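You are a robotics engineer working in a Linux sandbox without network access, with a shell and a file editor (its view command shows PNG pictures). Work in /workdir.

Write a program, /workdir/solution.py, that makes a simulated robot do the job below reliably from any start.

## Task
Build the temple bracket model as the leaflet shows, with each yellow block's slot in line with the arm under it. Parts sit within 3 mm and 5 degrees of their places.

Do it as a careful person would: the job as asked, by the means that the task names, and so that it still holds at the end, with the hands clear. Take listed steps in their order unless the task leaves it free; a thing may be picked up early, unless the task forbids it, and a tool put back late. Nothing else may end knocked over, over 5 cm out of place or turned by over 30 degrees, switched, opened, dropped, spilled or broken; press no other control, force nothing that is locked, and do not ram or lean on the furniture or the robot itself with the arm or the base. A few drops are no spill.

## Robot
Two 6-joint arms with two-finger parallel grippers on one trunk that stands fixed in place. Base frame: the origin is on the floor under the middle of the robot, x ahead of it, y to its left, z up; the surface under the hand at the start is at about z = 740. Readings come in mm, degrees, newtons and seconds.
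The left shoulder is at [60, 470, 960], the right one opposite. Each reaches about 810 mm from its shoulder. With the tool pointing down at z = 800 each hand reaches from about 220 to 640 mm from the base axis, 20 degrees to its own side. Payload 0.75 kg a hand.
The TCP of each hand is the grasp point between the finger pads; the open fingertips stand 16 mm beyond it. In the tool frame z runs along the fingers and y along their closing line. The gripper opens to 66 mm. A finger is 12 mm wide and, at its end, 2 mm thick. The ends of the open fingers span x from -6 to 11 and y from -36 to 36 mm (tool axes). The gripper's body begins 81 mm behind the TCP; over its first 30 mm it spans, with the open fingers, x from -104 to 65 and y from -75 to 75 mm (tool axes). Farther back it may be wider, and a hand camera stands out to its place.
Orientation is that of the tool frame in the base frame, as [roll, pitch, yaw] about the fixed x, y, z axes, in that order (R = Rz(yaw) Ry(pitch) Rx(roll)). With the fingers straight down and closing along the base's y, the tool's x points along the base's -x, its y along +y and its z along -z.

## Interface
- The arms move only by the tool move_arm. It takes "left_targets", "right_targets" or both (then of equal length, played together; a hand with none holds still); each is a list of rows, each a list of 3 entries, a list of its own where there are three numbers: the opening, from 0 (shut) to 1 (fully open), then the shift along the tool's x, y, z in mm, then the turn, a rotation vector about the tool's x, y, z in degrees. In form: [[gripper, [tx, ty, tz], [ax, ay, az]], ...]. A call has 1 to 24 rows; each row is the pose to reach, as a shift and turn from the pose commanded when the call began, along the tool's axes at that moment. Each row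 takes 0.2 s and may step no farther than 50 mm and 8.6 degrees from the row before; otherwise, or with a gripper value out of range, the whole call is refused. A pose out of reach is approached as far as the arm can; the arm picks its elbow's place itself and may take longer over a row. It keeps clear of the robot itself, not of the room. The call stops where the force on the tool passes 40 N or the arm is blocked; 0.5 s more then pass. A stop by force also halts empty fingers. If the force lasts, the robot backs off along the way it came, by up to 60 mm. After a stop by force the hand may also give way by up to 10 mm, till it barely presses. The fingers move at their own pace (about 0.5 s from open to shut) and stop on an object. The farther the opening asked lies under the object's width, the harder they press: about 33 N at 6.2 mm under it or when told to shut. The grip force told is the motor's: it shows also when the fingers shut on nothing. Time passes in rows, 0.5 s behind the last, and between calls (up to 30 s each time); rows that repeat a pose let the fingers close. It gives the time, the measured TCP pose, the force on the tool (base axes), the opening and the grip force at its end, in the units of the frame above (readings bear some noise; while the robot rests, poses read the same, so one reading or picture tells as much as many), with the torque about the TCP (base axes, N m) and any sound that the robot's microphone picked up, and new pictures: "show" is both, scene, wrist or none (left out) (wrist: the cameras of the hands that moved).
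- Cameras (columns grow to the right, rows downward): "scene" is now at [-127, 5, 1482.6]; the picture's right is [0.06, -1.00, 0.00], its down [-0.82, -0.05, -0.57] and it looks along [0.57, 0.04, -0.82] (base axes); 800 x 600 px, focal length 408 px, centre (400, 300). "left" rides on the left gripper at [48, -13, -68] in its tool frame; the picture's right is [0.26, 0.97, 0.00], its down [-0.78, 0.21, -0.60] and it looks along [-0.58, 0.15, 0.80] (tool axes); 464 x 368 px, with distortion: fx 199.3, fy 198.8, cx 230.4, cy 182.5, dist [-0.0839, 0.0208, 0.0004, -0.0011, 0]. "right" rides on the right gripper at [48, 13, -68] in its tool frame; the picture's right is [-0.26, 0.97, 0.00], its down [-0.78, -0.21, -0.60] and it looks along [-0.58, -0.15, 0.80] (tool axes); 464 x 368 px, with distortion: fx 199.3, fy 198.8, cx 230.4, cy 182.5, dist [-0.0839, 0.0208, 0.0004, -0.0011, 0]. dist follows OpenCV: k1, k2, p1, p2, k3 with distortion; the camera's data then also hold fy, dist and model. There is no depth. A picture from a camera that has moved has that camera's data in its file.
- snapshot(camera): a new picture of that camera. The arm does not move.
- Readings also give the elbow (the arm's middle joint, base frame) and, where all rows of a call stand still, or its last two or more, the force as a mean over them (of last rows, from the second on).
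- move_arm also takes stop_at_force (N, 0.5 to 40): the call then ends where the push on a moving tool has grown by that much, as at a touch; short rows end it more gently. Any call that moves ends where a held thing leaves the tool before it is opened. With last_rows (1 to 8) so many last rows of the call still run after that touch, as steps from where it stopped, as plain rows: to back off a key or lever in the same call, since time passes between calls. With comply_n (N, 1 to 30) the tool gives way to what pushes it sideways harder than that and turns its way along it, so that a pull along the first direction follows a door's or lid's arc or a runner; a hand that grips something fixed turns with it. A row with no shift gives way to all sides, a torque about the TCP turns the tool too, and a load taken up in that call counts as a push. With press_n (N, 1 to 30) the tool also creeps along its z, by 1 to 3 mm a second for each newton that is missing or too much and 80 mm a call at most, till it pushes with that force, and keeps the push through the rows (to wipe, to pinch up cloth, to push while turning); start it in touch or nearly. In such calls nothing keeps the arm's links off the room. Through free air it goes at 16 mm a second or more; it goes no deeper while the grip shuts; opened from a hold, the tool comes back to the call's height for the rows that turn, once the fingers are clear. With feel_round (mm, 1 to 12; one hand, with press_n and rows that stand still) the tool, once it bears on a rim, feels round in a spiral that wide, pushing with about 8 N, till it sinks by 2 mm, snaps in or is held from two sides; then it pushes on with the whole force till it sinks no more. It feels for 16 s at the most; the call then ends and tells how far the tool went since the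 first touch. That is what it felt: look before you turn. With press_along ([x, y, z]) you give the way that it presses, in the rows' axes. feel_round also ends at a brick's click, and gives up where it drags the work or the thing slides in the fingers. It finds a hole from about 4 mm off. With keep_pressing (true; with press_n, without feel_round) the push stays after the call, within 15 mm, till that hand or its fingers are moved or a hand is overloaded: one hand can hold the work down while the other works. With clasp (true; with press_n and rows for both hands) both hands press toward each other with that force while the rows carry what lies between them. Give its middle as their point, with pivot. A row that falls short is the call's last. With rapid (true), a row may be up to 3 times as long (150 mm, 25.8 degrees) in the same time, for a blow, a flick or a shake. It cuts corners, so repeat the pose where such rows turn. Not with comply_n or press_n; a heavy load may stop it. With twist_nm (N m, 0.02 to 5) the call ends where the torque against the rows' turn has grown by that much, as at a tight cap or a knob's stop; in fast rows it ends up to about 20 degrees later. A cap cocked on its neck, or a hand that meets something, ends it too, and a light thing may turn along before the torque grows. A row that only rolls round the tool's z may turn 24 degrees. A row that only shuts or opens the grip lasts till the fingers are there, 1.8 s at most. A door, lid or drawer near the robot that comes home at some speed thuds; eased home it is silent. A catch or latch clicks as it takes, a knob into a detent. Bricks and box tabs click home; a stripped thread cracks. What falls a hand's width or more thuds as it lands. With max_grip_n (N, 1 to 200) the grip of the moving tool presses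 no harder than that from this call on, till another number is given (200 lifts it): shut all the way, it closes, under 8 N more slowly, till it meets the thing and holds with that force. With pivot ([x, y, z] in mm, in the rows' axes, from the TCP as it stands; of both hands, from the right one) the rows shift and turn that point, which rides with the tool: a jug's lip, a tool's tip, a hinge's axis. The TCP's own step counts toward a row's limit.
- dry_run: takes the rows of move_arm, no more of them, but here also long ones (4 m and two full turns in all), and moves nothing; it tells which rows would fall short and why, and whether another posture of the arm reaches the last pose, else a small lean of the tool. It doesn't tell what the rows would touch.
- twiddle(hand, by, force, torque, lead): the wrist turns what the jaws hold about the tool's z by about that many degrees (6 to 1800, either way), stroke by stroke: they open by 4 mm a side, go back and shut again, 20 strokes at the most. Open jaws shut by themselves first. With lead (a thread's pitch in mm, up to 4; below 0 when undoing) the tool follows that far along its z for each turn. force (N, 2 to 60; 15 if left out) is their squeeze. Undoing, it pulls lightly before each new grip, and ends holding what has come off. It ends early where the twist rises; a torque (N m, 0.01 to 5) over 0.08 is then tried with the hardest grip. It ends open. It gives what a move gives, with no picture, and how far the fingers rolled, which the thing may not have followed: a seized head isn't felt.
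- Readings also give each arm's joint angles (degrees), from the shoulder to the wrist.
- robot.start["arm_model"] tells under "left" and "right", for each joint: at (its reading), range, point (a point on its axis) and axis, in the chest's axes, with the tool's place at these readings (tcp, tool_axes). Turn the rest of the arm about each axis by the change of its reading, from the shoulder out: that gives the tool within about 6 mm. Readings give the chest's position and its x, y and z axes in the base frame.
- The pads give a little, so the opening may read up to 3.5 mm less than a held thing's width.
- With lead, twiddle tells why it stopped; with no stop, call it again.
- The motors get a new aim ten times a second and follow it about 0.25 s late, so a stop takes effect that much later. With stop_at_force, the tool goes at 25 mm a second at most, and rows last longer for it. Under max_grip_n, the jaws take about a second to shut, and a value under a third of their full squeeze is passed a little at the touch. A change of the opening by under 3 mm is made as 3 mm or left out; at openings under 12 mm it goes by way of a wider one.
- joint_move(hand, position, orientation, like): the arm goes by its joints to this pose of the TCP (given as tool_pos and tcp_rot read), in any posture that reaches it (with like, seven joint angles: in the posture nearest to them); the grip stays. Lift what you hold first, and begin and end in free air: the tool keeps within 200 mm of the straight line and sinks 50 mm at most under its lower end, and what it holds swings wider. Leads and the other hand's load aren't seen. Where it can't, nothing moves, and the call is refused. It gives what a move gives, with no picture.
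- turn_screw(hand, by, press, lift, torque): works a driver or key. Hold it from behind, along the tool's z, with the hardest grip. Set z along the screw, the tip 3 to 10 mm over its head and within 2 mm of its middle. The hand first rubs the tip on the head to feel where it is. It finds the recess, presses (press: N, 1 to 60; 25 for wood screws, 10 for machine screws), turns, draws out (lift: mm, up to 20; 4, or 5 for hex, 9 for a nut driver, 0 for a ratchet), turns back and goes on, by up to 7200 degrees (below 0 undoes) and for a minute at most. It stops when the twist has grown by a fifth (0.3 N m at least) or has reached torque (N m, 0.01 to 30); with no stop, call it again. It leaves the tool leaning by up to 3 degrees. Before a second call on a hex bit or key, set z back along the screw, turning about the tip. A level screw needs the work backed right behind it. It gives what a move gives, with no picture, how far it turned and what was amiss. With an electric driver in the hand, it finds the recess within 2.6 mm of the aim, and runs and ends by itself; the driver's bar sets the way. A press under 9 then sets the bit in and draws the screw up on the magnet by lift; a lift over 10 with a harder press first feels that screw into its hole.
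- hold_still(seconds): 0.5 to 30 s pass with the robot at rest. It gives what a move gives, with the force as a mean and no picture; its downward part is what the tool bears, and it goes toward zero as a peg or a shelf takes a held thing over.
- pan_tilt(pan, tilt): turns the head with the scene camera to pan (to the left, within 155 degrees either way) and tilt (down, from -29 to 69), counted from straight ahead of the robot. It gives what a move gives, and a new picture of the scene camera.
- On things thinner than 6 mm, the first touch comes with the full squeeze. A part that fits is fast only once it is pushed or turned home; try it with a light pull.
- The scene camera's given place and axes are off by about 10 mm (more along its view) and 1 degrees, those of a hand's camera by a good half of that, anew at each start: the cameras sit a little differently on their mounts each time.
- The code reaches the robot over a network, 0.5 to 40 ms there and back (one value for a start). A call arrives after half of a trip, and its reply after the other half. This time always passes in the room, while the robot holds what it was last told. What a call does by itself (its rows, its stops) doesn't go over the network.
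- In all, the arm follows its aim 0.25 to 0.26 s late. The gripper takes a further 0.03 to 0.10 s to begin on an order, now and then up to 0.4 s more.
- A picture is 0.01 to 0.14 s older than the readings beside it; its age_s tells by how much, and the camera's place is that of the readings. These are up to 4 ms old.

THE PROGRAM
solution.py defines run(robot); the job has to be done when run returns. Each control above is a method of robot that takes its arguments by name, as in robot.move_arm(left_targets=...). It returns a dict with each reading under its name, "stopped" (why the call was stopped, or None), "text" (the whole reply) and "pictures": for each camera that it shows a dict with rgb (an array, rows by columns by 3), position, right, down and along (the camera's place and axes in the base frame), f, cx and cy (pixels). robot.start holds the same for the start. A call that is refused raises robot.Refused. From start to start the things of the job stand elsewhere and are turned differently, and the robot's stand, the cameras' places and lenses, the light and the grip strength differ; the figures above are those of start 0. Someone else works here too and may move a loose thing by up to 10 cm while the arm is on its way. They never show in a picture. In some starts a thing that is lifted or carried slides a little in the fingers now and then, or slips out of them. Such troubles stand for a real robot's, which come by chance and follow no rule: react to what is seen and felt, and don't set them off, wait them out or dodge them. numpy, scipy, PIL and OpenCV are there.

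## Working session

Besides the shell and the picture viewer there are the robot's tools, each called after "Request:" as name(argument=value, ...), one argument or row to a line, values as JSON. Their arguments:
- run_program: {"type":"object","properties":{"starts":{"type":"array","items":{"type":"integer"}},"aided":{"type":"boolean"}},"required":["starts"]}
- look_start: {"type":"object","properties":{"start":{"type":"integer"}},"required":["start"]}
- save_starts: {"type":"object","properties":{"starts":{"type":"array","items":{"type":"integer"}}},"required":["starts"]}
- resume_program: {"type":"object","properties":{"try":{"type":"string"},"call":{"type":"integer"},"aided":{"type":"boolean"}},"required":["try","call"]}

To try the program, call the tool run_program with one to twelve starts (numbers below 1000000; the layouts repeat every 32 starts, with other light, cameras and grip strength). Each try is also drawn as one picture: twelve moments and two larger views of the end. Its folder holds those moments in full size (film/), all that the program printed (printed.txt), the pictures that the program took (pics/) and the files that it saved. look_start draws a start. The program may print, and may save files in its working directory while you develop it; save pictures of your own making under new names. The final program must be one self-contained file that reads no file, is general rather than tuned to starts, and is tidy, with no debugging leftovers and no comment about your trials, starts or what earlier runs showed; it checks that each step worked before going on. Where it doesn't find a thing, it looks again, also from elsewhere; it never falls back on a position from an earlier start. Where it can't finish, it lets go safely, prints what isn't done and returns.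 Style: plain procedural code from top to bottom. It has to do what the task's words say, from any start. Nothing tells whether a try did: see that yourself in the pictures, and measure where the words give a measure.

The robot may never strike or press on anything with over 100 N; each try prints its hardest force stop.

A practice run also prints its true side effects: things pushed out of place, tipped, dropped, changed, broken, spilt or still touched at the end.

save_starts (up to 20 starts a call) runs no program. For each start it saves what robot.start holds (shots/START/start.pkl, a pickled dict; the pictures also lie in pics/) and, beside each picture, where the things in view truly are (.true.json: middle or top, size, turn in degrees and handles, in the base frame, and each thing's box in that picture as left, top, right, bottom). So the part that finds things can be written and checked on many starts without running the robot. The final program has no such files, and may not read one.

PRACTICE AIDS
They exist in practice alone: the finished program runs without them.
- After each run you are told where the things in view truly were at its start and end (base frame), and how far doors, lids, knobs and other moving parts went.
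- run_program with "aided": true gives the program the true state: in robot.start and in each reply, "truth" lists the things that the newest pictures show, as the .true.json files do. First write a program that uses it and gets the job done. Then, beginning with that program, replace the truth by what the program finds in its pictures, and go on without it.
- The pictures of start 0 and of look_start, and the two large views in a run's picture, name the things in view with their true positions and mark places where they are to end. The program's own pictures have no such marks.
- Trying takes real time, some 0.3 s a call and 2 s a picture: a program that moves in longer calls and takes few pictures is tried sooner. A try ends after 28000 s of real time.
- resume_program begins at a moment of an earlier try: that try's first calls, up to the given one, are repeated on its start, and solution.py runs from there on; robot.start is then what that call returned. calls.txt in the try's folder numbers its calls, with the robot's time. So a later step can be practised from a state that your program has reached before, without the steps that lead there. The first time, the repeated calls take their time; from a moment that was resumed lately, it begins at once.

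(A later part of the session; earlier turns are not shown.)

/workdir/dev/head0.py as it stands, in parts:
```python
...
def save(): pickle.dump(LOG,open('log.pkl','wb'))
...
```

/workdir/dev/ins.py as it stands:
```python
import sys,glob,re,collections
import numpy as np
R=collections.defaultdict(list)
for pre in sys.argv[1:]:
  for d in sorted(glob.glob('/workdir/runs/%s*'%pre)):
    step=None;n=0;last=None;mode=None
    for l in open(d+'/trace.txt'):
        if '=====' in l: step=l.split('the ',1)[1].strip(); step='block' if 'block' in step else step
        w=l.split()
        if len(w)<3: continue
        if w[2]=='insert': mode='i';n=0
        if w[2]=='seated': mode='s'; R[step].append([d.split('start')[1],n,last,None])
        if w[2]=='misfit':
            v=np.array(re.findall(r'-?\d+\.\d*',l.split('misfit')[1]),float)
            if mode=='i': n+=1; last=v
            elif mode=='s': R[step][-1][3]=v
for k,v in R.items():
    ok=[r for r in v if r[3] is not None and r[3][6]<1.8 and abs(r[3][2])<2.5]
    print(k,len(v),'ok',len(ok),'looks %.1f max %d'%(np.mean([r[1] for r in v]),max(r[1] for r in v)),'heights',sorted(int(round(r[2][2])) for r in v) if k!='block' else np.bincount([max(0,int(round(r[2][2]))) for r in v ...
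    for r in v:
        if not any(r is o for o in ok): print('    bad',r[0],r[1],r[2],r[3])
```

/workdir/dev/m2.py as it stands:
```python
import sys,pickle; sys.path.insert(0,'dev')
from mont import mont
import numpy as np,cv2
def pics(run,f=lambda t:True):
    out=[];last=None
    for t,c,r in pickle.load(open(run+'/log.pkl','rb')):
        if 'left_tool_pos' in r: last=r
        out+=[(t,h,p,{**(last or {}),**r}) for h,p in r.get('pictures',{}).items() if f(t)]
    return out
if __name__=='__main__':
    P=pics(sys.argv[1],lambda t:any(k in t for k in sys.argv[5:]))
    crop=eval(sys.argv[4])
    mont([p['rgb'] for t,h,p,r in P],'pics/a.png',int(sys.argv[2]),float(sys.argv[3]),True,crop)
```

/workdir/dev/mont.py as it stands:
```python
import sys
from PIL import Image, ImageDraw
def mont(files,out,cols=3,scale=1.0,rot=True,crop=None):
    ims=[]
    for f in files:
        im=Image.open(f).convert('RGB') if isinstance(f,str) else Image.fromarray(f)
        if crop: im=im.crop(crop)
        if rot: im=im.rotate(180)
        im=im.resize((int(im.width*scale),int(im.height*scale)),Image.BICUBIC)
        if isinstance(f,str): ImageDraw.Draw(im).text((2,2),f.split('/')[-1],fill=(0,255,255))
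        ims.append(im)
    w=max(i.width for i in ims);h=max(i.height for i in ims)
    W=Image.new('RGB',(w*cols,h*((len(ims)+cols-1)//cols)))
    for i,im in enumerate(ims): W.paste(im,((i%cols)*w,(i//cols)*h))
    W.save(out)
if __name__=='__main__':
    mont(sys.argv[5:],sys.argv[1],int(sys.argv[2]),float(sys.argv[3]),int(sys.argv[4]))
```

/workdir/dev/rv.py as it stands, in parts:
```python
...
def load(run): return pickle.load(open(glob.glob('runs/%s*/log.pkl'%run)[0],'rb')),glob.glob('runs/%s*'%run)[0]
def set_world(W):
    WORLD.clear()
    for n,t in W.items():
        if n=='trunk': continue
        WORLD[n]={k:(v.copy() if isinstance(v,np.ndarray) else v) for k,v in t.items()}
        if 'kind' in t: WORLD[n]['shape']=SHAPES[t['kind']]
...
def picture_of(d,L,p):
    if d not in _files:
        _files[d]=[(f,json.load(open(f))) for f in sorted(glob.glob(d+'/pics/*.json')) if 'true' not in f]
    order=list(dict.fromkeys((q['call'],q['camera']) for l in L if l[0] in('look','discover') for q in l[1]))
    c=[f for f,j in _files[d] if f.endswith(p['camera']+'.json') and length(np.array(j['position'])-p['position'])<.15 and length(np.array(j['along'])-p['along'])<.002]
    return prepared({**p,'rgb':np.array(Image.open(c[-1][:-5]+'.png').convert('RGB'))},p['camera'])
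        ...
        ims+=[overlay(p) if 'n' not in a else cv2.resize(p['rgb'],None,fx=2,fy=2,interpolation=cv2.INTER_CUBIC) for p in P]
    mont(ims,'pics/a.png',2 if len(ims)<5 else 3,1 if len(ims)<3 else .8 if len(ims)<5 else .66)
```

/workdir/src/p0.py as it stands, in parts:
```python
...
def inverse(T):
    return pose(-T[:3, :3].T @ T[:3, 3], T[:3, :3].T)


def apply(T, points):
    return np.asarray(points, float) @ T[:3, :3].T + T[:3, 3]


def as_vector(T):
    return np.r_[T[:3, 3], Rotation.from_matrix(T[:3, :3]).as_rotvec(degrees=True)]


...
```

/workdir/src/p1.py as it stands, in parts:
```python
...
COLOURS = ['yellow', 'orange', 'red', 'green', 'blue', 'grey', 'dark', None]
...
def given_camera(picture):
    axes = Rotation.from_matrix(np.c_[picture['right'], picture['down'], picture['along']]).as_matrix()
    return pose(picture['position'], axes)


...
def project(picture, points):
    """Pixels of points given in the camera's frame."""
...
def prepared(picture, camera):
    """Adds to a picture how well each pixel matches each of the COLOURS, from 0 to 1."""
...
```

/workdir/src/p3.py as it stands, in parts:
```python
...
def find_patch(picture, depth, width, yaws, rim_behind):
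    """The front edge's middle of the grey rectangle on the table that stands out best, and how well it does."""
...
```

Request:
run_program(
  starts=[35,37,41,32,34,38,45,51,50,39],
  aided=true,
)

```text
start 35: the program ran to its end; ended at 1364 s after 1044 calls; force stops 0; side effects: none; picture: runs/024_start35/film.png
truly, at the start (base frame, mm): red column middle [370.0, -95.0, 789.0], turned -90.0 degrees; capital block middle [371.0, -190.0, 754.0], turned -78.0 degrees; short blue arm middle [431.0, 167.0, 753.0], turned -89.0 degrees; short green arm middle [340.0, 313.0, 753.0], turned -99.0 degrees; bearing block middle [385.0, -35.0, 749.0], turned -85.0 degrees; bearing block middle [434.0, -120.0, 749.0], turned -77.0 degrees; bearing block middle [457.0, -231.0, 749.0], turned -101.0 degrees; bearing block middle [409.0, -262.0, 749.0], turned -77.0 degrees; middle blue arm middle [399.0, 346.0, 753.0], turned -97.0 degrees; middle green arm middle [447.0, 358.0, 753.0], turned -87.0 degrees; bearing block middle [628.0, -60.0, 749.0], turned -91.0 degrees; bearing block middle [484.0, -147.0, 749.0], turned -94.0 degrees; bearing block middle [636.0, -149.0, 749.0], turned -115.0 degrees; bearing block middle [570.0, -327.0, 749.0], turned -97.0 degrees; long blue arm middle [493.0, 294.0, 753.0], turned -93.0 degrees; long green arm middle [559.0, 317.0, 753.0], turned -98.0 degrees
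truly, at the end (base frame, mm): red column middle [520.0, 80.0, 795.0], turned 0.0 degrees; capital block middle [520.0, 80.0, 842.0], turned 0.0 degrees; short blue arm middle [520.0, 80.0, 858.0], turned -90.0 degrees; bearing block middle [520.0, 119.0, 874.0], turned -90.0 degrees; bearing block middle [480.0, 80.0, 874.0], turned 0.0 degrees; bearing block middle [624.0, 80.0, 934.0], turned 180.0 degrees; bearing block middle [520.0, -24.0, 934.0], turned -91.0 degrees; middle blue arm middle [520.0, 80.0, 888.0], turned -90.0 degrees; middle green arm middle [520.0, 80.0, 888.0], turned 0.0 degrees; bearing block middle [520.0, 8.0, 904.0], turned 90.0 degrees; bearing block middle [519.0, 152.0, 904.0], turned 90.0 degrees; bearing block middle [416.0, 81.0, 934.0], turned 180.0 degrees; long blue arm middle [519.0, 80.0, 918.0], turned -90.0 degrees; long green arm middle [520.0, 80.0, 918.0], turned 0.0 degrees; bearing block middle [592.0, 80.0, 904.0], turned 180.0 degrees; bearing block middle [448.0, 80.0, 904.0], turned 0.0 degrees
the model is built
placed 20 calls 1044 cpu 193

start 37: the program ran to its end; ended at 46 s after 30 calls; force stops 0; side effects: none; picture: runs/024_start37/film.png
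truly, at the start (base frame, mm): red column middle [320.0, -145.0, 789.0], turned -90.0 degrees; capital block middle [350.0, -224.0, 754.0], turned -102.0 degrees; short blue arm middle [302.0, 41.0, 753.0], turned -98.0 degrees; short green arm middle [260.0, 243.0, 753.0], turned -90.0 degrees; bearing block middle [367.0, -15.0, 749.0], turned -102.0 degrees; bearing block middle [435.0, -101.0, 749.0], turned -53.0 degrees; bearing block middle [422.0, -238.0, 749.0], turned -81.0 degrees; bearing block middle [362.0, -301.0, 749.0], turned -92.0 degrees; middle blue arm middle [339.0, 283.0, 753.0], turned -92.0 degrees; middle green arm middle [393.0, 186.0, 753.0], turned -96.0 degrees; bearing block middle [552.0, -90.0, 749.0], turned -122.0 degrees; bearing block middle [440.0, -152.0, 749.0], turned -85.0 degrees; bearing block middle [590.0, -244.0, 749.0], turned -69.0 degrees; bearing block middle [472.0, -359.0, 749.0], turned -101.0 degrees; long blue arm middle [443.0, 297.0, 753.0], turned -95.0 degrees; long green arm middle [512.0, 340.0, 753.0], turned -103.0 degrees
truly, at the end (base frame, mm): red column middle [320.0, -145.0, 789.0], turned -90.0 degrees; capital block middle [350.0, -224.0, 754.0], turned -102.0 degrees; short blue arm middle [302.0, 41.0, 753.0], turned -98.0 degrees; short green arm middle [260.0, 243.0, 753.0], turned -90.0 degrees; bearing block middle [367.0, -15.0, 749.0], turned -102.0 degrees; bearing block middle [435.0, -101.0, 749.0], turned -53.0 degrees; bearing block middle [422.0, -238.0, 749.0], turned -81.0 degrees; bearing block middle [362.0, -301.0, 749.0], turned -92.0 degrees; middle blue arm middle [339.0, 283.0, 753.0], turned -92.0 degrees; middle green arm middle [393.0, 186.0, 753.0], turned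 -96.0 degrees; bearing block middle [552.0, -90.0, 749.0], turned -122.0 degrees; bearing block middle [440.0, -152.0, 749.0], turned -85.0 degrees; bearing block middle [590.0, -244.0, 749.0], turned -69.0 degrees; bearing block middle [472.0, -359.0, 749.0], turned -101.0 degrees; long blue arm middle [443.0, 297.0, 753.0], turned -95.0 degrees; long green arm middle [512.0, 340.0, 753.0], turned -103.0 degrees
the leaflet, the base or the column is not to be seen; looking again
the leaflet, the base or the column is not to be seen; looking again
the leaflet, the base or the column is not to be seen; looking again
the leaflet, the base or the column is not to be seen; looking again
the leaflet, the base or the column is not to be seen; looking again
the leaflet, the base or the column is not to be seen; looking again
the leaflet, the base or the column is not to be seen; looking again
the leaflet, the base or the column is not to be seen; looking again
not done: the column, the capital, the short blue, the short green, the far block on the short green, the right block on the short blue, the left block on the short blue, the near block on the short green, the middle blue, the middle green, the far block on the middle green, the right block on the middle blue, the left block on the middle blue, the near block on the middle green, the long blue, the long green, the far block on the long green, the right block on the long blue, the left block on the long blue, the near block on the long green
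placed 0 calls 30 cpu 7

start 41: the program ran to its end; ended at 1411 s after 1022 calls; force stops 0; side effects: none; picture: runs/024_start41/film.png
truly, at the start (base frame, mm): red column middle [370.0, -95.0, 789.0], turned -90.0 degrees; capital block middle [392.0, -188.0, 754.0], turned -76.0 degrees; short blue arm middle [374.0, 143.0, 753.0], turned -83.0 degrees; short green arm middle [345.0, 330.0, 753.0], turned -79.0 degrees; bearing block middle [348.0, 8.0, 749.0], turned -62.0 degrees; bearing block middle [467.0, -85.0, 749.0], turned -119.0 degrees; bearing block middle [463.0, -137.0, 749.0], turned -80.0 degrees; bearing block middle [432.0, -276.0, 749.0], turned -84.0 degrees; middle blue arm middle [396.0, 324.0, 753.0], turned -88.0 degrees; middle green arm middle [443.0, 277.0, 753.0], turned -93.0 degrees; bearing block middle [609.0, -41.0, 749.0], turned -55.0 degrees; bearing block middle [532.0, -67.0, 749.0], turned -59.0 degrees; bearing block middle [508.0, -220.0, 749.0], turned -59.0 degrees; bearing block middle [520.0, -284.0, 749.0], turned -104.0 degrees; long blue arm middle [492.0, 331.0, 753.0], turned -91.0 degrees; long green arm middle [550.0, 325.0, 753.0], turned -94.0 degrees
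truly, at the end (base frame, mm): red column middle [520.0, 80.0, 795.0], turned 0.0 degrees; capital block middle [520.0, 81.0, 842.0], turned 0.0 degrees; short blue arm middle [521.0, 81.0, 858.0], turned -90.0 degrees; bearing block middle [522.0, 8.0, 904.0], turned -90.0 degrees; bearing block middle [593.0, 80.0, 904.0], turned -179.0 degrees; bearing block middle [522.0, 151.0, 904.0], turned 90.0 degrees; bearing block middle [522.0, 183.0, 934.0], turned 90.0 degrees; middle blue arm middle [521.0, 80.0, 888.0], turned -90.0 degrees; middle green arm middle [522.0, 80.0, 888.0], turned 0.0 degrees; bearing block middle [481.0, 80.0, 874.0], turned 0.0 degrees; bearing block middle [626.0, 80.0, 934.0], turned 179.0 degrees; bearing block middle [523.0, -24.0, 934.0], turned -90.0 degrees; long blue arm middle [522.0, 79.0, 918.0], turned -90.0 degrees; long green arm middle [523.0, 80.0, 918.0], turned -180.0 degrees; bearing block middle [521.0, 120.0, 874.0], turned 90.0 degrees; bearing block middle [521.0, 41.0, 874.0], turned -90.0 degrees
the model is built
placed 20 calls 1022 cpu 179

start 32: the program ran to its end; ended at 1409 s after 1063 calls; force stops 0; side effects: none; picture: runs/024_start32/film.png
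truly, at the start (base frame, mm): red column middle [370.0, -95.0, 789.0], turned -90.0 degrees; capital block middle [401.0, -238.0, 754.0], turned -98.0 degrees; short blue arm middle [310.0, 70.0, 753.0], turned -85.0 degrees; short green arm middle [320.0, 279.0, 753.0], turned -75.0 degrees; bearing block middle [418.0, -5.0, 749.0], turned -80.0 degrees; bearing block middle [411.0, -175.0, 749.0], turned -65.0 degrees; bearing block middle [465.0, -191.0, 749.0], turned -95.0 degrees; bearing block middle [462.0, -236.0, 749.0], turned -92.0 degrees; middle blue arm middle [387.0, 232.0, 753.0], turned -91.0 degrees; middle green arm middle [437.0, 305.0, 753.0], turned -93.0 degrees; bearing block middle [500.0, -102.0, 749.0], turned -91.0 degrees; bearing block middle [520.0, -152.0, 749.0], turned -84.0 degrees; bearing block middle [437.0, -107.0, 749.0], turned -66.0 degrees; bearing block middle [437.0, -321.0, 749.0], turned -68.0 degrees; long blue arm middle [506.0, 393.0, 753.0], turned -85.0 degrees; long green arm middle [637.0, 323.0, 753.0], turned -55.0 degrees
truly, at the end (base frame, mm): red column middle [520.0, 80.0, 795.0], turned 0.0 degrees; capital block middle [520.0, 80.0, 842.0], turned -90.0 degrees; short blue arm middle [521.0, 80.0, 858.0], turned -90.0 degrees; bearing block middle [521.0, 40.0, 874.0], turned 90.0 degrees; bearing block middle [449.0, 81.0, 904.0], turned 0.0 degrees; bearing block middle [521.0, 152.0, 904.0], turned 90.0 degrees; bearing block middle [521.0, -23.0, 934.0], turned 89.0 degrees; middle blue arm middle [521.0, 81.0, 888.0], turned -90.0 degrees; middle green arm middle [521.0, 81.0, 888.0], turned 0.0 degrees; bearing block middle [521.0, 120.0, 874.0], turned 90.0 degrees; bearing block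 middle [593.0, 81.0, 904.0], turned -180.0 degrees; bearing block middle [481.0, 80.0, 874.0], turned 0.0 degrees; bearing block middle [418.0, 81.0, 934.0], turned -180.0 degrees; long blue arm middle [522.0, 81.0, 918.0], turned -90.0 degrees; long green arm middle [522.0, 81.0, 918.0], turned 0.0 degrees; bearing block middle [521.0, 9.0, 904.0], turned -90.0 degrees
the model is built
placed 20 calls 1063 cpu 188

start 34: the program ran to its end; ended at 1056 s after 878 calls; force stops 0; side effects: none; picture: runs/024_start34/film.png
truly, at the start (base frame, mm): red column middle [320.0, -245.0, 789.0], turned -90.0 degrees; capital block middle [293.0, -370.0, 754.0], turned -98.0 degrees; short blue arm middle [284.0, 18.0, 753.0], turned -85.0 degrees; short green arm middle [260.0, 144.0, 753.0], turned -89.0 degrees; bearing block middle [426.0, -222.0, 749.0], turned -82.0 degrees; bearing block middle [381.0, -320.0, 749.0], turned -109.0 degrees; bearing block middle [410.0, -376.0, 749.0], turned -103.0 degrees; bearing block middle [324.0, -445.0, 749.0], turned -65.0 degrees; middle blue arm middle [345.0, 161.0, 753.0], turned -90.0 degrees; middle green arm middle [399.0, 135.0, 753.0], turned -102.0 degrees; bearing block middle [590.0, -242.0, 749.0], turned -105.0 degrees; bearing block middle [596.0, -324.0, 749.0], turned -81.0 degrees; bearing block middle [442.0, -326.0, 749.0], turned -97.0 degrees; bearing block middle [387.0, -456.0, 749.0], turned -92.0 degrees; long blue arm middle [466.0, 187.0, 753.0], turned -96.0 degrees; long green arm middle [537.0, 232.0, 753.0], turned -84.0 degrees
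truly, at the end (base frame, mm): red column middle [470.0, -70.0, 795.0], turned 180.0 degrees; capital block middle [471.0, -70.0, 842.0], turned 0.0 degrees; short blue arm middle [471.0, -69.0, 858.0], turned -90.0 degrees; short green arm middle [471.0, -69.0, 858.0], turned -179.0 degrees; bearing block middle [510.0, -69.0, 874.0], turned -179.0 degrees; bearing block middle [471.0, 3.0, 904.0], turned -90.0 degrees; bearing block middle [473.0, -173.0, 934.0], turned 91.0 degrees; bearing block middle [369.0, -70.0, 934.0], turned 180.0 degrees; middle blue arm middle [471.0, -69.0, 888.0], turned -90.0 degrees; middle green arm middle [472.0, -69.0, 888.0], turned 0.0 degrees; bearing block middle [471.0, -30.0, 874.0], turned -90.0 degrees; bearing block middle [400.0, -70.0, 904.0], turned -179.0 degrees; bearing block middle [472.0, -141.0, 904.0], turned -90.0 degrees; bearing block middle [471.0, 35.0, 934.0], turned 90.0 degrees; long blue arm middle [472.0, -70.0, 918.0], turned -90.0 degrees; long green arm middle [473.0, -70.0, 918.0], turned 0.0 degrees
the model is built
placed 20 calls 878 cpu 133

start 38: the program ran to its end; ended at 1395 s after 1063 calls; force stops 0; side effects: none; picture: runs/024_start38/film.png
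truly, at the start (base frame, mm): red column middle [370.0, -95.0, 789.0], turned -90.0 degrees; capital block middle [347.0, -168.0, 754.0], turned -96.0 degrees; short blue arm middle [346.0, 111.0, 753.0], turned -58.0 degrees; short green arm middle [327.0, 316.0, 753.0], turned -88.0 degrees; bearing block middle [467.0, -63.0, 749.0], turned -114.0 degrees; bearing block middle [461.0, -164.0, 749.0], turned -106.0 degrees; bearing block middle [412.0, -189.0, 749.0], turned -78.0 degrees; bearing block middle [455.0, -290.0, 749.0], turned -62.0 degrees; middle blue arm middle [403.0, 330.0, 753.0], turned -102.0 degrees; middle green arm middle [465.0, 286.0, 753.0], turned -99.0 degrees; bearing block middle [617.0, -26.0, 749.0], turned -85.0 degrees; bearing block middle [518.0, -149.0, 749.0], turned -95.0 degrees; bearing block middle [644.0, -94.0, 749.0], turned -62.0 degrees; bearing block middle [515.0, -263.0, 749.0], turned -96.0 degrees; long blue arm middle [535.0, 389.0, 753.0], turned -82.0 degrees; long green arm middle [628.0, 284.0, 753.0], turned -82.0 degrees
truly, at the end (base frame, mm): red column middle [520.0, 80.0, 795.0], turned 0.0 degrees; capital block middle [520.0, 80.0, 842.0], turned -90.0 degrees; short blue arm middle [521.0, 80.0, 858.0], turned -90.0 degrees; bearing block middle [521.0, 40.0, 874.0], turned 90.0 degrees; bearing block middle [521.0, 152.0, 904.0], turned 90.0 degrees; bearing block middle [625.0, 80.0, 934.0], turned 180.0 degrees; bearing block middle [521.0, 185.0, 934.0], turned -90.0 degrees; middle blue arm middle [521.0, 80.0, 888.0], turned -90.0 degrees; middle green arm middle [521.0, 80.0, 888.0], turned 0.0 degrees; bearing block middle [593.0, 81.0, 904.0], turned 180.0 degrees; bearing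 block middle [480.0, 80.0, 874.0], turned 0.0 degrees; bearing block middle [521.0, -22.0, 934.0], turned -90.0 degrees; long blue arm middle [521.0, 81.0, 918.0], turned -90.0 degrees; long green arm middle [521.0, 81.0, 918.0], turned 0.0 degrees; bearing block middle [521.0, 120.0, 874.0], turned 90.0 degrees; bearing block middle [450.0, 81.0, 904.0], turned 0.0 degrees
the model is built
placed 20 calls 1063 cpu 190

start 45: the program ran to its end; ended at 997 s after 766 calls; force stops 0; side effects: none; picture: runs/024_start45/film.png
truly, at the start (base frame, mm): red column middle [320.0, -345.0, 789.0], turned -90.0 degrees; capital block middle [334.0, -433.0, 754.0], turned -105.0 degrees; short blue arm middle [317.0, -144.0, 753.0], turned -122.0 degrees; short green arm middle [299.0, 75.0, 753.0], turned -87.0 degrees; bearing block middle [478.0, -260.0, 749.0], turned -87.0 degrees; bearing block middle [419.0, -362.0, 749.0], turned -63.0 degrees; bearing block middle [415.0, -433.0, 749.0], turned -93.0 degrees; bearing block middle [329.0, -525.0, 749.0], turned -74.0 degrees; middle blue arm middle [346.0, 74.0, 753.0], turned -86.0 degrees; middle green arm middle [393.0, 107.0, 753.0], turned -93.0 degrees; bearing block middle [568.0, -288.0, 749.0], turned -86.0 degrees; bearing block middle [394.0, -297.0, 749.0], turned -103.0 degrees; bearing block middle [597.0, -348.0, 749.0], turned -123.0 degrees; bearing block middle [484.0, -448.0, 749.0], turned -91.0 degrees; long blue arm middle [485.0, 98.0, 753.0], turned -86.0 degrees; long green arm middle [576.0, -29.0, 753.0], turned -84.0 degrees
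truly, at the end (base frame, mm): red column middle [470.0, -170.0, 795.0], turned 0.0 degrees; capital block middle [470.0, -170.0, 842.0], turned 0.0 degrees; short blue arm middle [470.0, -170.0, 858.0], turned -90.0 degrees; short green arm middle [471.0, -170.0, 858.0], turned -180.0 degrees; bearing block middle [511.0, -170.0, 874.0], turned 180.0 degrees; bearing block middle [471.0, -240.0, 904.0], turned -90.0 degrees; bearing block middle [399.0, -169.0, 904.0], turned 0.0 degrees; bearing block middle [471.0, -65.0, 934.0], turned -90.0 degrees; middle blue arm middle [471.0, -169.0, 888.0], turned -90.0 degrees; middle green arm middle [471.0, -169.0, 888.0], turned 180.0 degrees; bearing block middle [471.0, -129.0, 874.0], turned 90.0 degrees; bearing block middle [470.0, -209.0, 874.0], turned 90.0 degrees; bearing block middle [471.0, -97.0, 904.0], turned -90.0 degrees; bearing block middle [575.0, -169.0, 934.0], turned 180.0 degrees; long blue arm middle [472.0, -169.0, 918.0], turned -90.0 degrees; long green arm middle [472.0, -169.0, 918.0], turned 0.0 degrees
the model is built
placed 20 calls 766 cpu 136

start 51: the program ran to its end; ended at 1444 s after 1075 calls; force stops 0; side effects: none; picture: runs/024_start51/film.png
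truly, at the start (base frame, mm): red column middle [370.0, -95.0, 789.0], turned -90.0 degrees; capital block middle [353.0, -229.0, 754.0], turned -97.0 degrees; short blue arm middle [319.0, 189.0, 753.0], turned -98.0 degrees; short green arm middle [335.0, 311.0, 753.0], turned -118.0 degrees; bearing block middle [455.0, -94.0, 749.0], turned -81.0 degrees; bearing block middle [395.0, -168.0, 749.0], turned -71.0 degrees; bearing block middle [453.0, -158.0, 749.0], turned -73.0 degrees; bearing block middle [539.0, -331.0, 749.0], turned -124.0 degrees; middle blue arm middle [397.0, 222.0, 753.0], turned -87.0 degrees; middle green arm middle [479.0, 331.0, 753.0], turned -90.0 degrees; bearing block middle [605.0, 6.0, 749.0], turned -124.0 degrees; bearing block middle [652.0, -89.0, 749.0], turned -123.0 degrees; bearing block middle [466.0, -212.0, 749.0], turned -86.0 degrees; bearing block middle [486.0, -289.0, 749.0], turned -76.0 degrees; long blue arm middle [522.0, 383.0, 753.0], turned -88.0 degrees; long green arm middle [570.0, 355.0, 753.0], turned -88.0 degrees
truly, at the end (base frame, mm): red column middle [520.0, 80.0, 795.0], turned 0.0 degrees; capital block middle [521.0, 81.0, 842.0], turned -90.0 degrees; short blue arm middle [521.0, 81.0, 858.0], turned -90.0 degrees; bearing block middle [521.0, 120.0, 874.0], turned 90.0 degrees; bearing block middle [522.0, 151.0, 904.0], turned 90.0 degrees; bearing block middle [521.0, 8.0, 904.0], turned 90.0 degrees; bearing block middle [419.0, 81.0, 934.0], turned -180.0 degrees; middle blue arm middle [521.0, 80.0, 888.0], turned -90.0 degrees; middle green arm middle [521.0, 80.0, 888.0], turned 0.0 degrees; bearing block middle [481.0, 80.0, 874.0], turned 0.0 degrees; bearing block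 middle [626.0, 79.0, 934.0], turned 179.0 degrees; bearing block middle [523.0, 183.0, 934.0], turned 90.0 degrees; long blue arm middle [522.0, 80.0, 918.0], turned -90.0 degrees; long green arm middle [522.0, 80.0, 918.0], turned 0.0 degrees; bearing block middle [521.0, 41.0, 874.0], turned -90.0 degrees; bearing block middle [449.0, 80.0, 904.0], turned 0.0 degrees
the block 2 is not where it was; looking again
the model is built
placed 20 calls 1075 cpu 192

start 50: the program ran to its end; ended at 1132 s after 815 calls; force stops 0; side effects: none; picture: runs/024_start50/film.png
truly, at the start (base frame, mm): red column middle [320.0, -145.0, 789.0], turned -90.0 degrees; capital block middle [304.0, -243.0, 754.0], turned -90.0 degrees; short blue arm middle [286.0, 45.0, 753.0], turned -93.0 degrees; short green arm middle [296.0, 249.0, 753.0], turned -84.0 degrees; bearing block middle [404.0, -67.0, 749.0], turned -120.0 degrees; bearing block middle [368.0, -204.0, 749.0], turned -91.0 degrees; bearing block middle [402.0, -266.0, 749.0], turned -80.0 degrees; bearing block middle [388.0, -327.0, 749.0], turned -97.0 degrees; middle blue arm middle [349.0, 188.0, 753.0], turned -90.0 degrees; middle green arm middle [412.0, 271.0, 753.0], turned -112.0 degrees; bearing block middle [504.0, -96.0, 749.0], turned -104.0 degrees; bearing block middle [483.0, -169.0, 749.0], turned -84.0 degrees; bearing block middle [589.0, -158.0, 749.0], turned -97.0 degrees; bearing block middle [478.0, -306.0, 749.0], turned -63.0 degrees; long blue arm middle [504.0, 291.0, 753.0], turned -96.0 degrees; long green arm middle [603.0, 281.0, 753.0], turned -92.0 degrees
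truly, at the end (base frame, mm): red column middle [470.0, 30.0, 795.0], turned 0.0 degrees; capital block middle [470.0, 30.0, 842.0], turned -90.0 degrees; short blue arm middle [471.0, 30.0, 858.0], turned -90.0 degrees; short green arm middle [470.0, 30.0, 858.0], turned 179.0 degrees; bearing block middle [510.0, 30.0, 874.0], turned 179.0 degrees; bearing block middle [471.0, 102.0, 904.0], turned 90.0 degrees; bearing block middle [402.0, -266.0, 749.0], turned -80.0 degrees; bearing block middle [388.0, -327.0, 749.0], turned -97.0 degrees; middle blue arm middle [471.0, 30.0, 888.0], turned -90.0 degrees; middle green arm middle [471.0, 30.0, 888.0], turned 0.0 degrees; bearing block middle [471.0, -10.0, 874.0], turned -90.0 degrees; bearing block middle [431.0, 30.0, 874.0], turned 179.0 degrees; bearing block middle [543.0, 30.0, 904.0], turned 0.0 degrees; bearing block middle [478.0, -306.0, 749.0], turned -63.0 degrees; long blue arm middle [471.0, 30.0, 918.0], turned 90.0 degrees; long green arm middle [603.0, 281.0, 753.0], turned -92.0 degrees
the block 5 is not where it was; looking again
no grasp on the long green is free; looking again
no grasp on the long green is free; looking again
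no grasp on the long green is free; looking again
no grasp on the long green is free; looking again
no grasp on the long green is free; looking again
no grasp on the long green is free; looking again
no grasp on the long green is free; looking again
no grasp on the long green is free; looking again
no grasp on the long green is free; looking again
not done: the long green, the far block on the long green, the right block on the long blue, the left block on the long blue, the near block on the long green
placed 15 calls 815 cpu 199

start 39: the program ran to its end; ended at 1153 s after 875 calls; force stops 0; side effects: none; picture: runs/024_start39/film.png
truly, at the start (base frame, mm): red column middle [320.0, -145.0, 789.0], turned -90.0 degrees; capital block middle [306.0, -229.0, 754.0], turned -68.0 degrees; short blue arm middle [259.0, 24.0, 753.0], turned -91.0 degrees; short green arm middle [281.0, 248.0, 753.0], turned -116.0 degrees; bearing block middle [391.0, -78.0, 749.0], turned -75.0 degrees; bearing block middle [449.0, -98.0, 749.0], turned -70.0 degrees; bearing block middle [408.0, -262.0, 749.0], turned -83.0 degrees; bearing block middle [294.0, -302.0, 749.0], turned -112.0 degrees; middle blue arm middle [352.0, 226.0, 753.0], turned -90.0 degrees; middle green arm middle [396.0, 292.0, 753.0], turned -95.0 degrees; bearing block middle [600.0, -112.0, 749.0], turned -125.0 degrees; bearing block middle [458.0, -213.0, 749.0], turned -101.0 degrees; bearing block middle [396.0, -186.0, 749.0], turned -112.0 degrees; bearing block middle [593.0, -217.0, 749.0], turned -93.0 degrees; long blue arm middle [459.0, 278.0, 753.0], turned -98.0 degrees; long green arm middle [540.0, 291.0, 753.0], turned -81.0 degrees
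truly, at the end (base frame, mm): red column middle [470.0, 30.0, 795.0], turned 0.0 degrees; capital block middle [470.0, 30.0, 842.0], turned -90.0 degrees; short blue arm middle [470.0, 30.0, 858.0], turned -90.0 degrees; short green arm middle [470.0, 30.0, 858.0], turned 0.0 degrees; bearing block middle [470.0, 69.0, 874.0], turned -90.0 degrees; bearing block middle [510.0, 30.0, 874.0], turned -180.0 degrees; bearing block middle [471.0, -75.0, 934.0], turned -90.0 degrees; bearing block middle [470.0, 132.0, 934.0], turned 90.0 degrees; middle blue arm middle [470.0, 29.0, 888.0], turned -90.0 degrees; middle green arm middle [469.0, 29.0, 888.0], turned 0.0 degrees; bearing block middle [430.0, 29.0, 874.0], turned -180.0 degrees; bearing block middle [470.0, 101.0, 904.0], turned 90.0 degrees; bearing block middle [470.0, -43.0, 904.0], turned -90.0 degrees; bearing block middle [574.0, 29.0, 934.0], turned 180.0 degrees; long blue arm middle [470.0, 28.0, 918.0], turned -90.0 degrees; long green arm middle [470.0, 29.0, 918.0], turned 0.0 degrees
the model is built
placed 20 calls 875 cpu 159
```

```bash
cd /workdir; cat > dev/z7.py <<'E'
from rv import *
L,d=load(sys.argv[1])
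ls=[l for l in L if l[0]=='discover'][:3]
for l in ls:
    P=picture_of(d,L,l[1][0]); set_world(l[2])
    a=find_patch(P,81,426,range(-44,45,2),False); b=find_patch(P,114,111,[0],True)
    print(a[0],as_vector(a[1]),b[0],as_vector(b[1]),[n for n in l[3] if n not in l[2]])
im=P['rgb'][130:480,150:650]; g=(P['matches'][COLOURS.index('grey')][130:480,150:650,None]*np.ones(3)*255).astype('u1')
Image.fromarray(np.hstack([im,g])).resize((1500,525)).save('pics/a.png')
E
python3 dev/z7.py 024_start37; python3 dev/ins.py 024 | cut -c1-200
```

```text
0.39104703 [716.07 168.09 740.     0.     0.    14.  ] 0.9147942 [442.5  23.  740.    0.    0.    0. ] ['column 1']
0.39414117 [718.98 168.81 740.     0.     0.    14.  ] 0.918452 [442.5  23.  740.    0.    0.    0. ] []
0.39619365 [709.52 169.55 740.     0.     0.    14.  ] 0.90576196 [439.5  23.  740.    0.    0.    0. ] []
column 9 ok 9 looks 6.8 max 10 heights [-1, 0, 0, 0, 1, 1, 14, 15, 15]
capital 9 ok 9 looks 5.7 max 9 heights [0, 0, 1, 1, 2, 2, 2, 2, 9]
short blue 9 ok 9 looks 6.6 max 10 heights [0, 0, 1, 1, 1, 2, 2, 2, 2]
short green 9 ok 9 looks 8.1 max 13 heights [0, 0, 0, 1, 1, 1, 1, 1, 2]
block 104 ok 104 looks 6.1 max 13 heights [31, 25, 34, 5, 7, 2]
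middle blue 9 ok 9 looks 7.3 max 15 heights [0, 0, 0, 0, 0, 1, 1, 2, 2]
middle green 9 ok 9 looks 8.9 max 14 heights [0, 0, 0, 0, 0, 0, 1, 1, 2]
long blue 9 ok 9 looks 7.6 max 13 heights [-1, -1, 0, 0, 0, 0, 0, 0, 2]
long green 8 ok 8 looks 10.5 max 14 heights [0, 0, 0, 0, 1, 1, 2, 3]
```

View /workdir/pics/a.png

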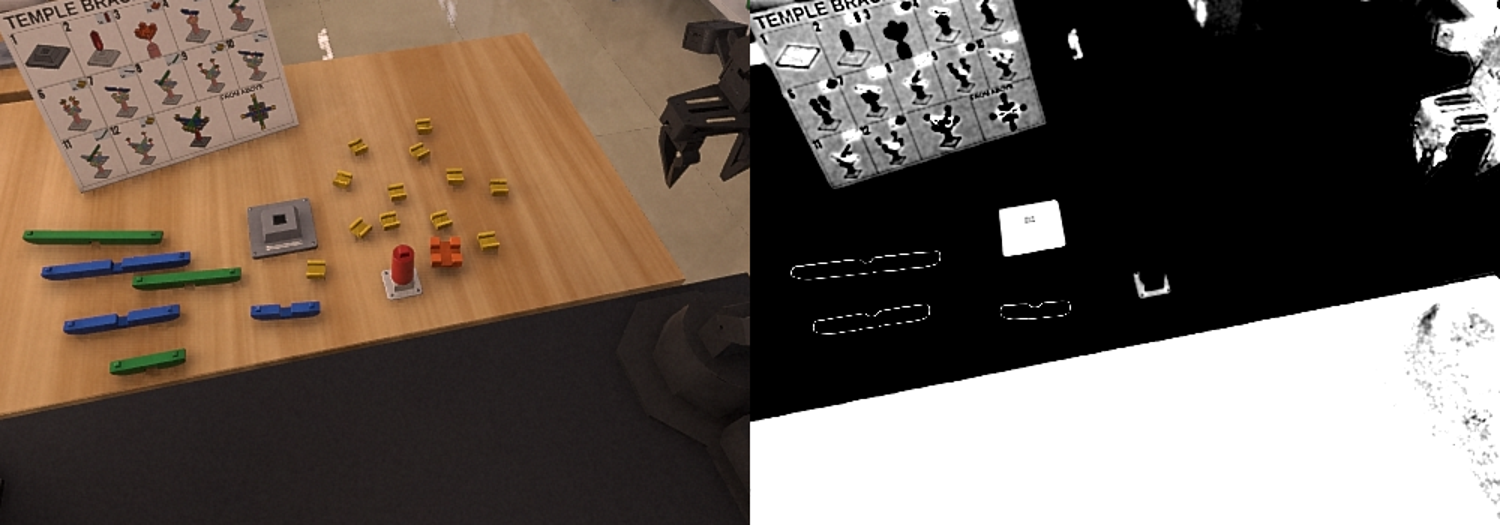

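Request:
save_starts(
  starts=[32,33,34,35,36,37,38,39,40,41,42,43,44,45,46,47,48,49,50,51],
)

```text
shots/32: start.pkl, pics/000_scene.true.json, pics/000_right.true.json, pics/000_left.true.json
shots/33: start.pkl, pics/000_scene.true.json, pics/000_right.true.json, pics/000_left.true.json
shots/34: start.pkl, pics/000_scene.true.json, pics/000_right.true.json, pics/000_left.true.json
shots/35: start.pkl, pics/000_scene.true.json, pics/000_right.true.json, pics/000_left.true.json
shots/36: start.pkl, pics/000_scene.true.json, pics/000_right.true.json, pics/000_left.true.json
shots/37: start.pkl, pics/000_scene.true.json, pics/000_right.true.json, pics/000_left.true.json
shots/38: start.pkl, pics/000_scene.true.json, pics/000_right.true.json, pics/000_left.true.json
shots/39: start.pkl, pics/000_scene.true.json, pics/000_right.true.json, pics/000_left.true.json
shots/40: start.pkl, pics/000_scene.true.json, pics/000_right.true.json, pics/000_left.true.json
shots/41: start.pkl, pics/000_scene.true.json, pics/000_right.true.json, pics/000_left.true.json
shots/42: start.pkl, pics/000_scene.true.json, pics/000_right.true.json, pics/000_left.true.json
shots/43: start.pkl, pics/000_scene.true.json, pics/000_right.true.json, pics/000_left.true.json
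shots/44: start.pkl, pics/000_scene.true.json, pics/000_right.true.json, pics/000_left.true.json
shots/45: start.pkl, pics/000_scene.true.json, pics/000_right.true.json, pics/000_left.true.json
shots/46: start.pkl, pics/000_scene.true.json, pics/000_right.true.json, pics/000_left.true.json
shots/47: start.pkl, pics/000_scene.true.json, pics/000_right.true.json, pics/000_left.true.json
shots/48: start.pkl, pics/000_scene.true.json, pics/000_right.true.json, pics/000_left.true.json
shots/49: start.pkl, pics/000_scene.true.json, pics/000_right.true.json, pics/000_left.true.json
shots/50: start.pkl, pics/000_scene.true.json, pics/000_right.true.json, pics/000_left.true.json
shots/51: start.pkl, pics/000_scene.true.json, pics/000_right.true.json, pics/000_left.true.json
```

Request:
save_starts(
  starts=[64,65,66,67,68,69,70,71,72,73,74,75,76,77,78,79,80,81,82,83],
)

```text
shots/64: start.pkl, pics/000_scene.true.json, pics/000_right.true.json, pics/000_left.true.json
shots/65: start.pkl, pics/000_scene.true.json, pics/000_right.true.json, pics/000_left.true.json
shots/66: start.pkl, pics/000_scene.true.json, pics/000_right.true.json, pics/000_left.true.json
shots/67: start.pkl, pics/000_scene.true.json, pics/000_right.true.json, pics/000_left.true.json
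shots/68: start.pkl, pics/000_scene.true.json, pics/000_right.true.json, pics/000_left.true.json
shots/69: start.pkl, pics/000_scene.true.json, pics/000_right.true.json, pics/000_left.true.json
shots/70: start.pkl, pics/000_scene.true.json, pics/000_right.true.json, pics/000_left.true.json
shots/71: start.pkl, pics/000_scene.true.json, pics/000_right.true.json, pics/000_left.true.json
shots/72: start.pkl, pics/000_scene.true.json, pics/000_right.true.json, pics/000_left.true.json
shots/73: start.pkl, pics/000_scene.true.json, pics/000_right.true.json, pics/000_left.true.json
shots/74: start.pkl, pics/000_scene.true.json, pics/000_right.true.json, pics/000_left.true.json
shots/75: start.pkl, pics/000_scene.true.json, pics/000_right.true.json, pics/000_left.true.json
shots/76: start.pkl, pics/000_scene.true.json, pics/000_right.true.json, pics/000_left.true.json
shots/77: start.pkl, pics/000_scene.true.json, pics/000_right.true.json, pics/000_left.true.json
shots/78: start.pkl, pics/000_scene.true.json, pics/000_right.true.json, pics/000_left.true.json
shots/79: start.pkl, pics/000_scene.true.json, pics/000_right.true.json, pics/000_left.true.json
shots/80: start.pkl, pics/000_scene.true.json, pics/000_right.true.json, pics/000_left.true.json
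shots/81: start.pkl, pics/000_scene.true.json, pics/000_right.true.json, pics/000_left.true.json
shots/82: start.pkl, pics/000_scene.true.json, pics/000_right.true.json, pics/000_left.true.json
shots/83: start.pkl, pics/000_scene.true.json, pics/000_right.true.json, pics/000_left.true.json
```

Request:
save_starts(
  starts=[96,97,98,99,100,101,102,103,104,105,106,107,108,109,110,111,112,113,114,115],
)

```text
shots/96: start.pkl, pics/000_scene.true.json, pics/000_right.true.json, pics/000_left.true.json
shots/97: start.pkl, pics/000_scene.true.json, pics/000_right.true.json, pics/000_left.true.json
shots/98: start.pkl, pics/000_scene.true.json, pics/000_right.true.json, pics/000_left.true.json
shots/99: start.pkl, pics/000_scene.true.json, pics/000_right.true.json, pics/000_left.true.json
shots/100: start.pkl, pics/000_scene.true.json, pics/000_right.true.json, pics/000_left.true.json
shots/101: start.pkl, pics/000_scene.true.json, pics/000_right.true.json, pics/000_left.true.json
shots/102: start.pkl, pics/000_scene.true.json, pics/000_right.true.json, pics/000_left.true.json
shots/103: start.pkl, pics/000_scene.true.json, pics/000_right.true.json, pics/000_left.true.json
shots/104: start.pkl, pics/000_scene.true.json, pics/000_right.true.json, pics/000_left.true.json
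shots/105: start.pkl, pics/000_scene.true.json, pics/000_right.true.json, pics/000_left.true.json
shots/106: start.pkl, pics/000_scene.true.json, pics/000_right.true.json, pics/000_left.true.json
shots/107: start.pkl, pics/000_scene.true.json, pics/000_right.true.json, pics/000_left.true.json
shots/108: start.pkl, pics/000_scene.true.json, pics/000_right.true.json, pics/000_left.true.json
shots/109: start.pkl, pics/000_scene.true.json, pics/000_right.true.json, pics/000_left.true.json
shots/110: start.pkl, pics/000_scene.true.json, pics/000_right.true.json, pics/000_left.true.json
shots/111: start.pkl, pics/000_scene.true.json, pics/000_right.true.json, pics/000_left.true.json
shots/112: start.pkl, pics/000_scene.true.json, pics/000_right.true.json, pics/000_left.true.json
shots/113: start.pkl, pics/000_scene.true.json, pics/000_right.true.json, pics/000_left.true.json
shots/114: start.pkl, pics/000_scene.true.json, pics/000_right.true.json, pics/000_left.true.json
shots/115: start.pkl, pics/000_scene.true.json, pics/000_right.true.json, pics/000_left.true.json
```

```bash
cd /workdir; cat > dev/c1.py <<'E'
from h import *
from PIL import Image
S=sorted(int(s) for s in __import__('os').listdir('shots'))
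rows=[];thumbs=[]
for s in S:
    st=pickle.load(open('shots/%d/start.pkl'%s,'rb')); r=[s]
    for c in ('scene','left','right'):
        p=prepared(st['pictures'][c],c); cam=given_camera(p)
        g=np.array([(x,y,740) for x in range(300,700,10) for y in range(-400,400,10)],float)
        q=apply(inverse(cam),g); px=project(p,q); H,W=p['rgb'].shape[:2]
        ok=(q[:,2]>50)&(px[:,0]>0)&(px[:,0]<W-1)&(px[:,1]>(0 if c=='scene' else 230))&(px[:,1]<H-1)
        v=p['image'][px[ok,1].astype(int),px[ok,0].astype(int)]
        v=v[(v[:,0]>v[:,2]*1.15)&(v[:,0]>50)]
        m=np.median(v,0); r+=[m[0],np.median(v[:,1]/v[:,0]),np.median(v[:,2]/v[:,0])]
    rows.append(r); thumbs.append(cv2.resize(st['pictures']['scene']['rgb'][150:480,130:670],(180,110),interpolation=cv2.INTER_AREA))
R=np.array(rows); np.set_printoptions(precision=2)
print(np.percentile(R[:,1:],[0,5,50,95,100],0))
print(np.corrcoef(R[:,[2,5,8,3,6,9]].T))
print(R[np.argsort(R[:,3])[[0,1,2,-3,-2,-1]]]); print(R[np.argsort(R[:,1])[[0,1,-2,-1]]])
Image.fromarray(np.vstack([np.hstack(thumbs[i:i+10]) for i in range(0,80,10)])).save('pics/a.png')
E
python3 dev/c1.py
```

```text
[[130.     0.7    0.43    nan    nan    nan    nan    nan    nan]
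 [141.95   0.76   0.46    nan    nan    nan    nan    nan    nan]
 [166.     0.8    0.52    nan    nan    nan    nan    nan    nan]
 [198.2    0.85   0.61    nan    nan    nan    nan    nan    nan]
 [254.     0.9    0.65    nan    nan    nan    nan    nan    nan]]
[[1.    nan  nan 0.92  nan  nan]
 [ nan  nan  nan  nan  nan  nan]
 [ nan  nan  nan  nan  nan  nan]
 [0.92  nan  nan 1.    nan  nan]
 [ nan  nan  nan  nan  nan  nan]
 [ nan  nan  nan  nan  nan  nan]]
[[ 37.   165.     0.7    0.43 148.     0.94   0.86    nan    nan    nan]
 [ 74.   157.     0.76   0.45 166.     0.91   0.8  171.     0.77   0.46]
 [ 32.   162.     0.76   0.45 156.     0.86   0.56 196.     0.77   0.46]
 [ 81.   140.     0.84   0.61    nan    nan    nan    nan    nan    nan]
 [ 45.   195.     0.86   0.61 211.     0.8    0.55    nan    nan    nan]
 [ 97.   179.     0.9    0.65  62.     1.02   0.76    nan    nan    nan]]
[[ 80.   130.     0.76   0.52  58.     0.73   0.71 159.     0.77   0.53]
 [106.   137.     0.84   0.58 115.5    0.82   0.55 165.     0.83   0.58]
 [  8.   227.     0.82   0.55 179.     0.84   0.61    nan    nan    nan]
 [ 18.   254.     0.86   0.57  95.5    0.8    0.5     nan    nan    nan]]
numpy/_core/fromnumeric.py:3860: RuntimeWarning: Mean of empty slice.
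  return _methods._mean(a, axis=axis, dtype=dtype,
numpy/_core/_methods.py:136: RuntimeWarning: invalid value encountered in divide
  ret = um.true_divide(
numpy/_core/_methods.py:144: RuntimeWarning: invalid value encountered in divide
  ret = ret.dtype.type(ret / rcount)
```

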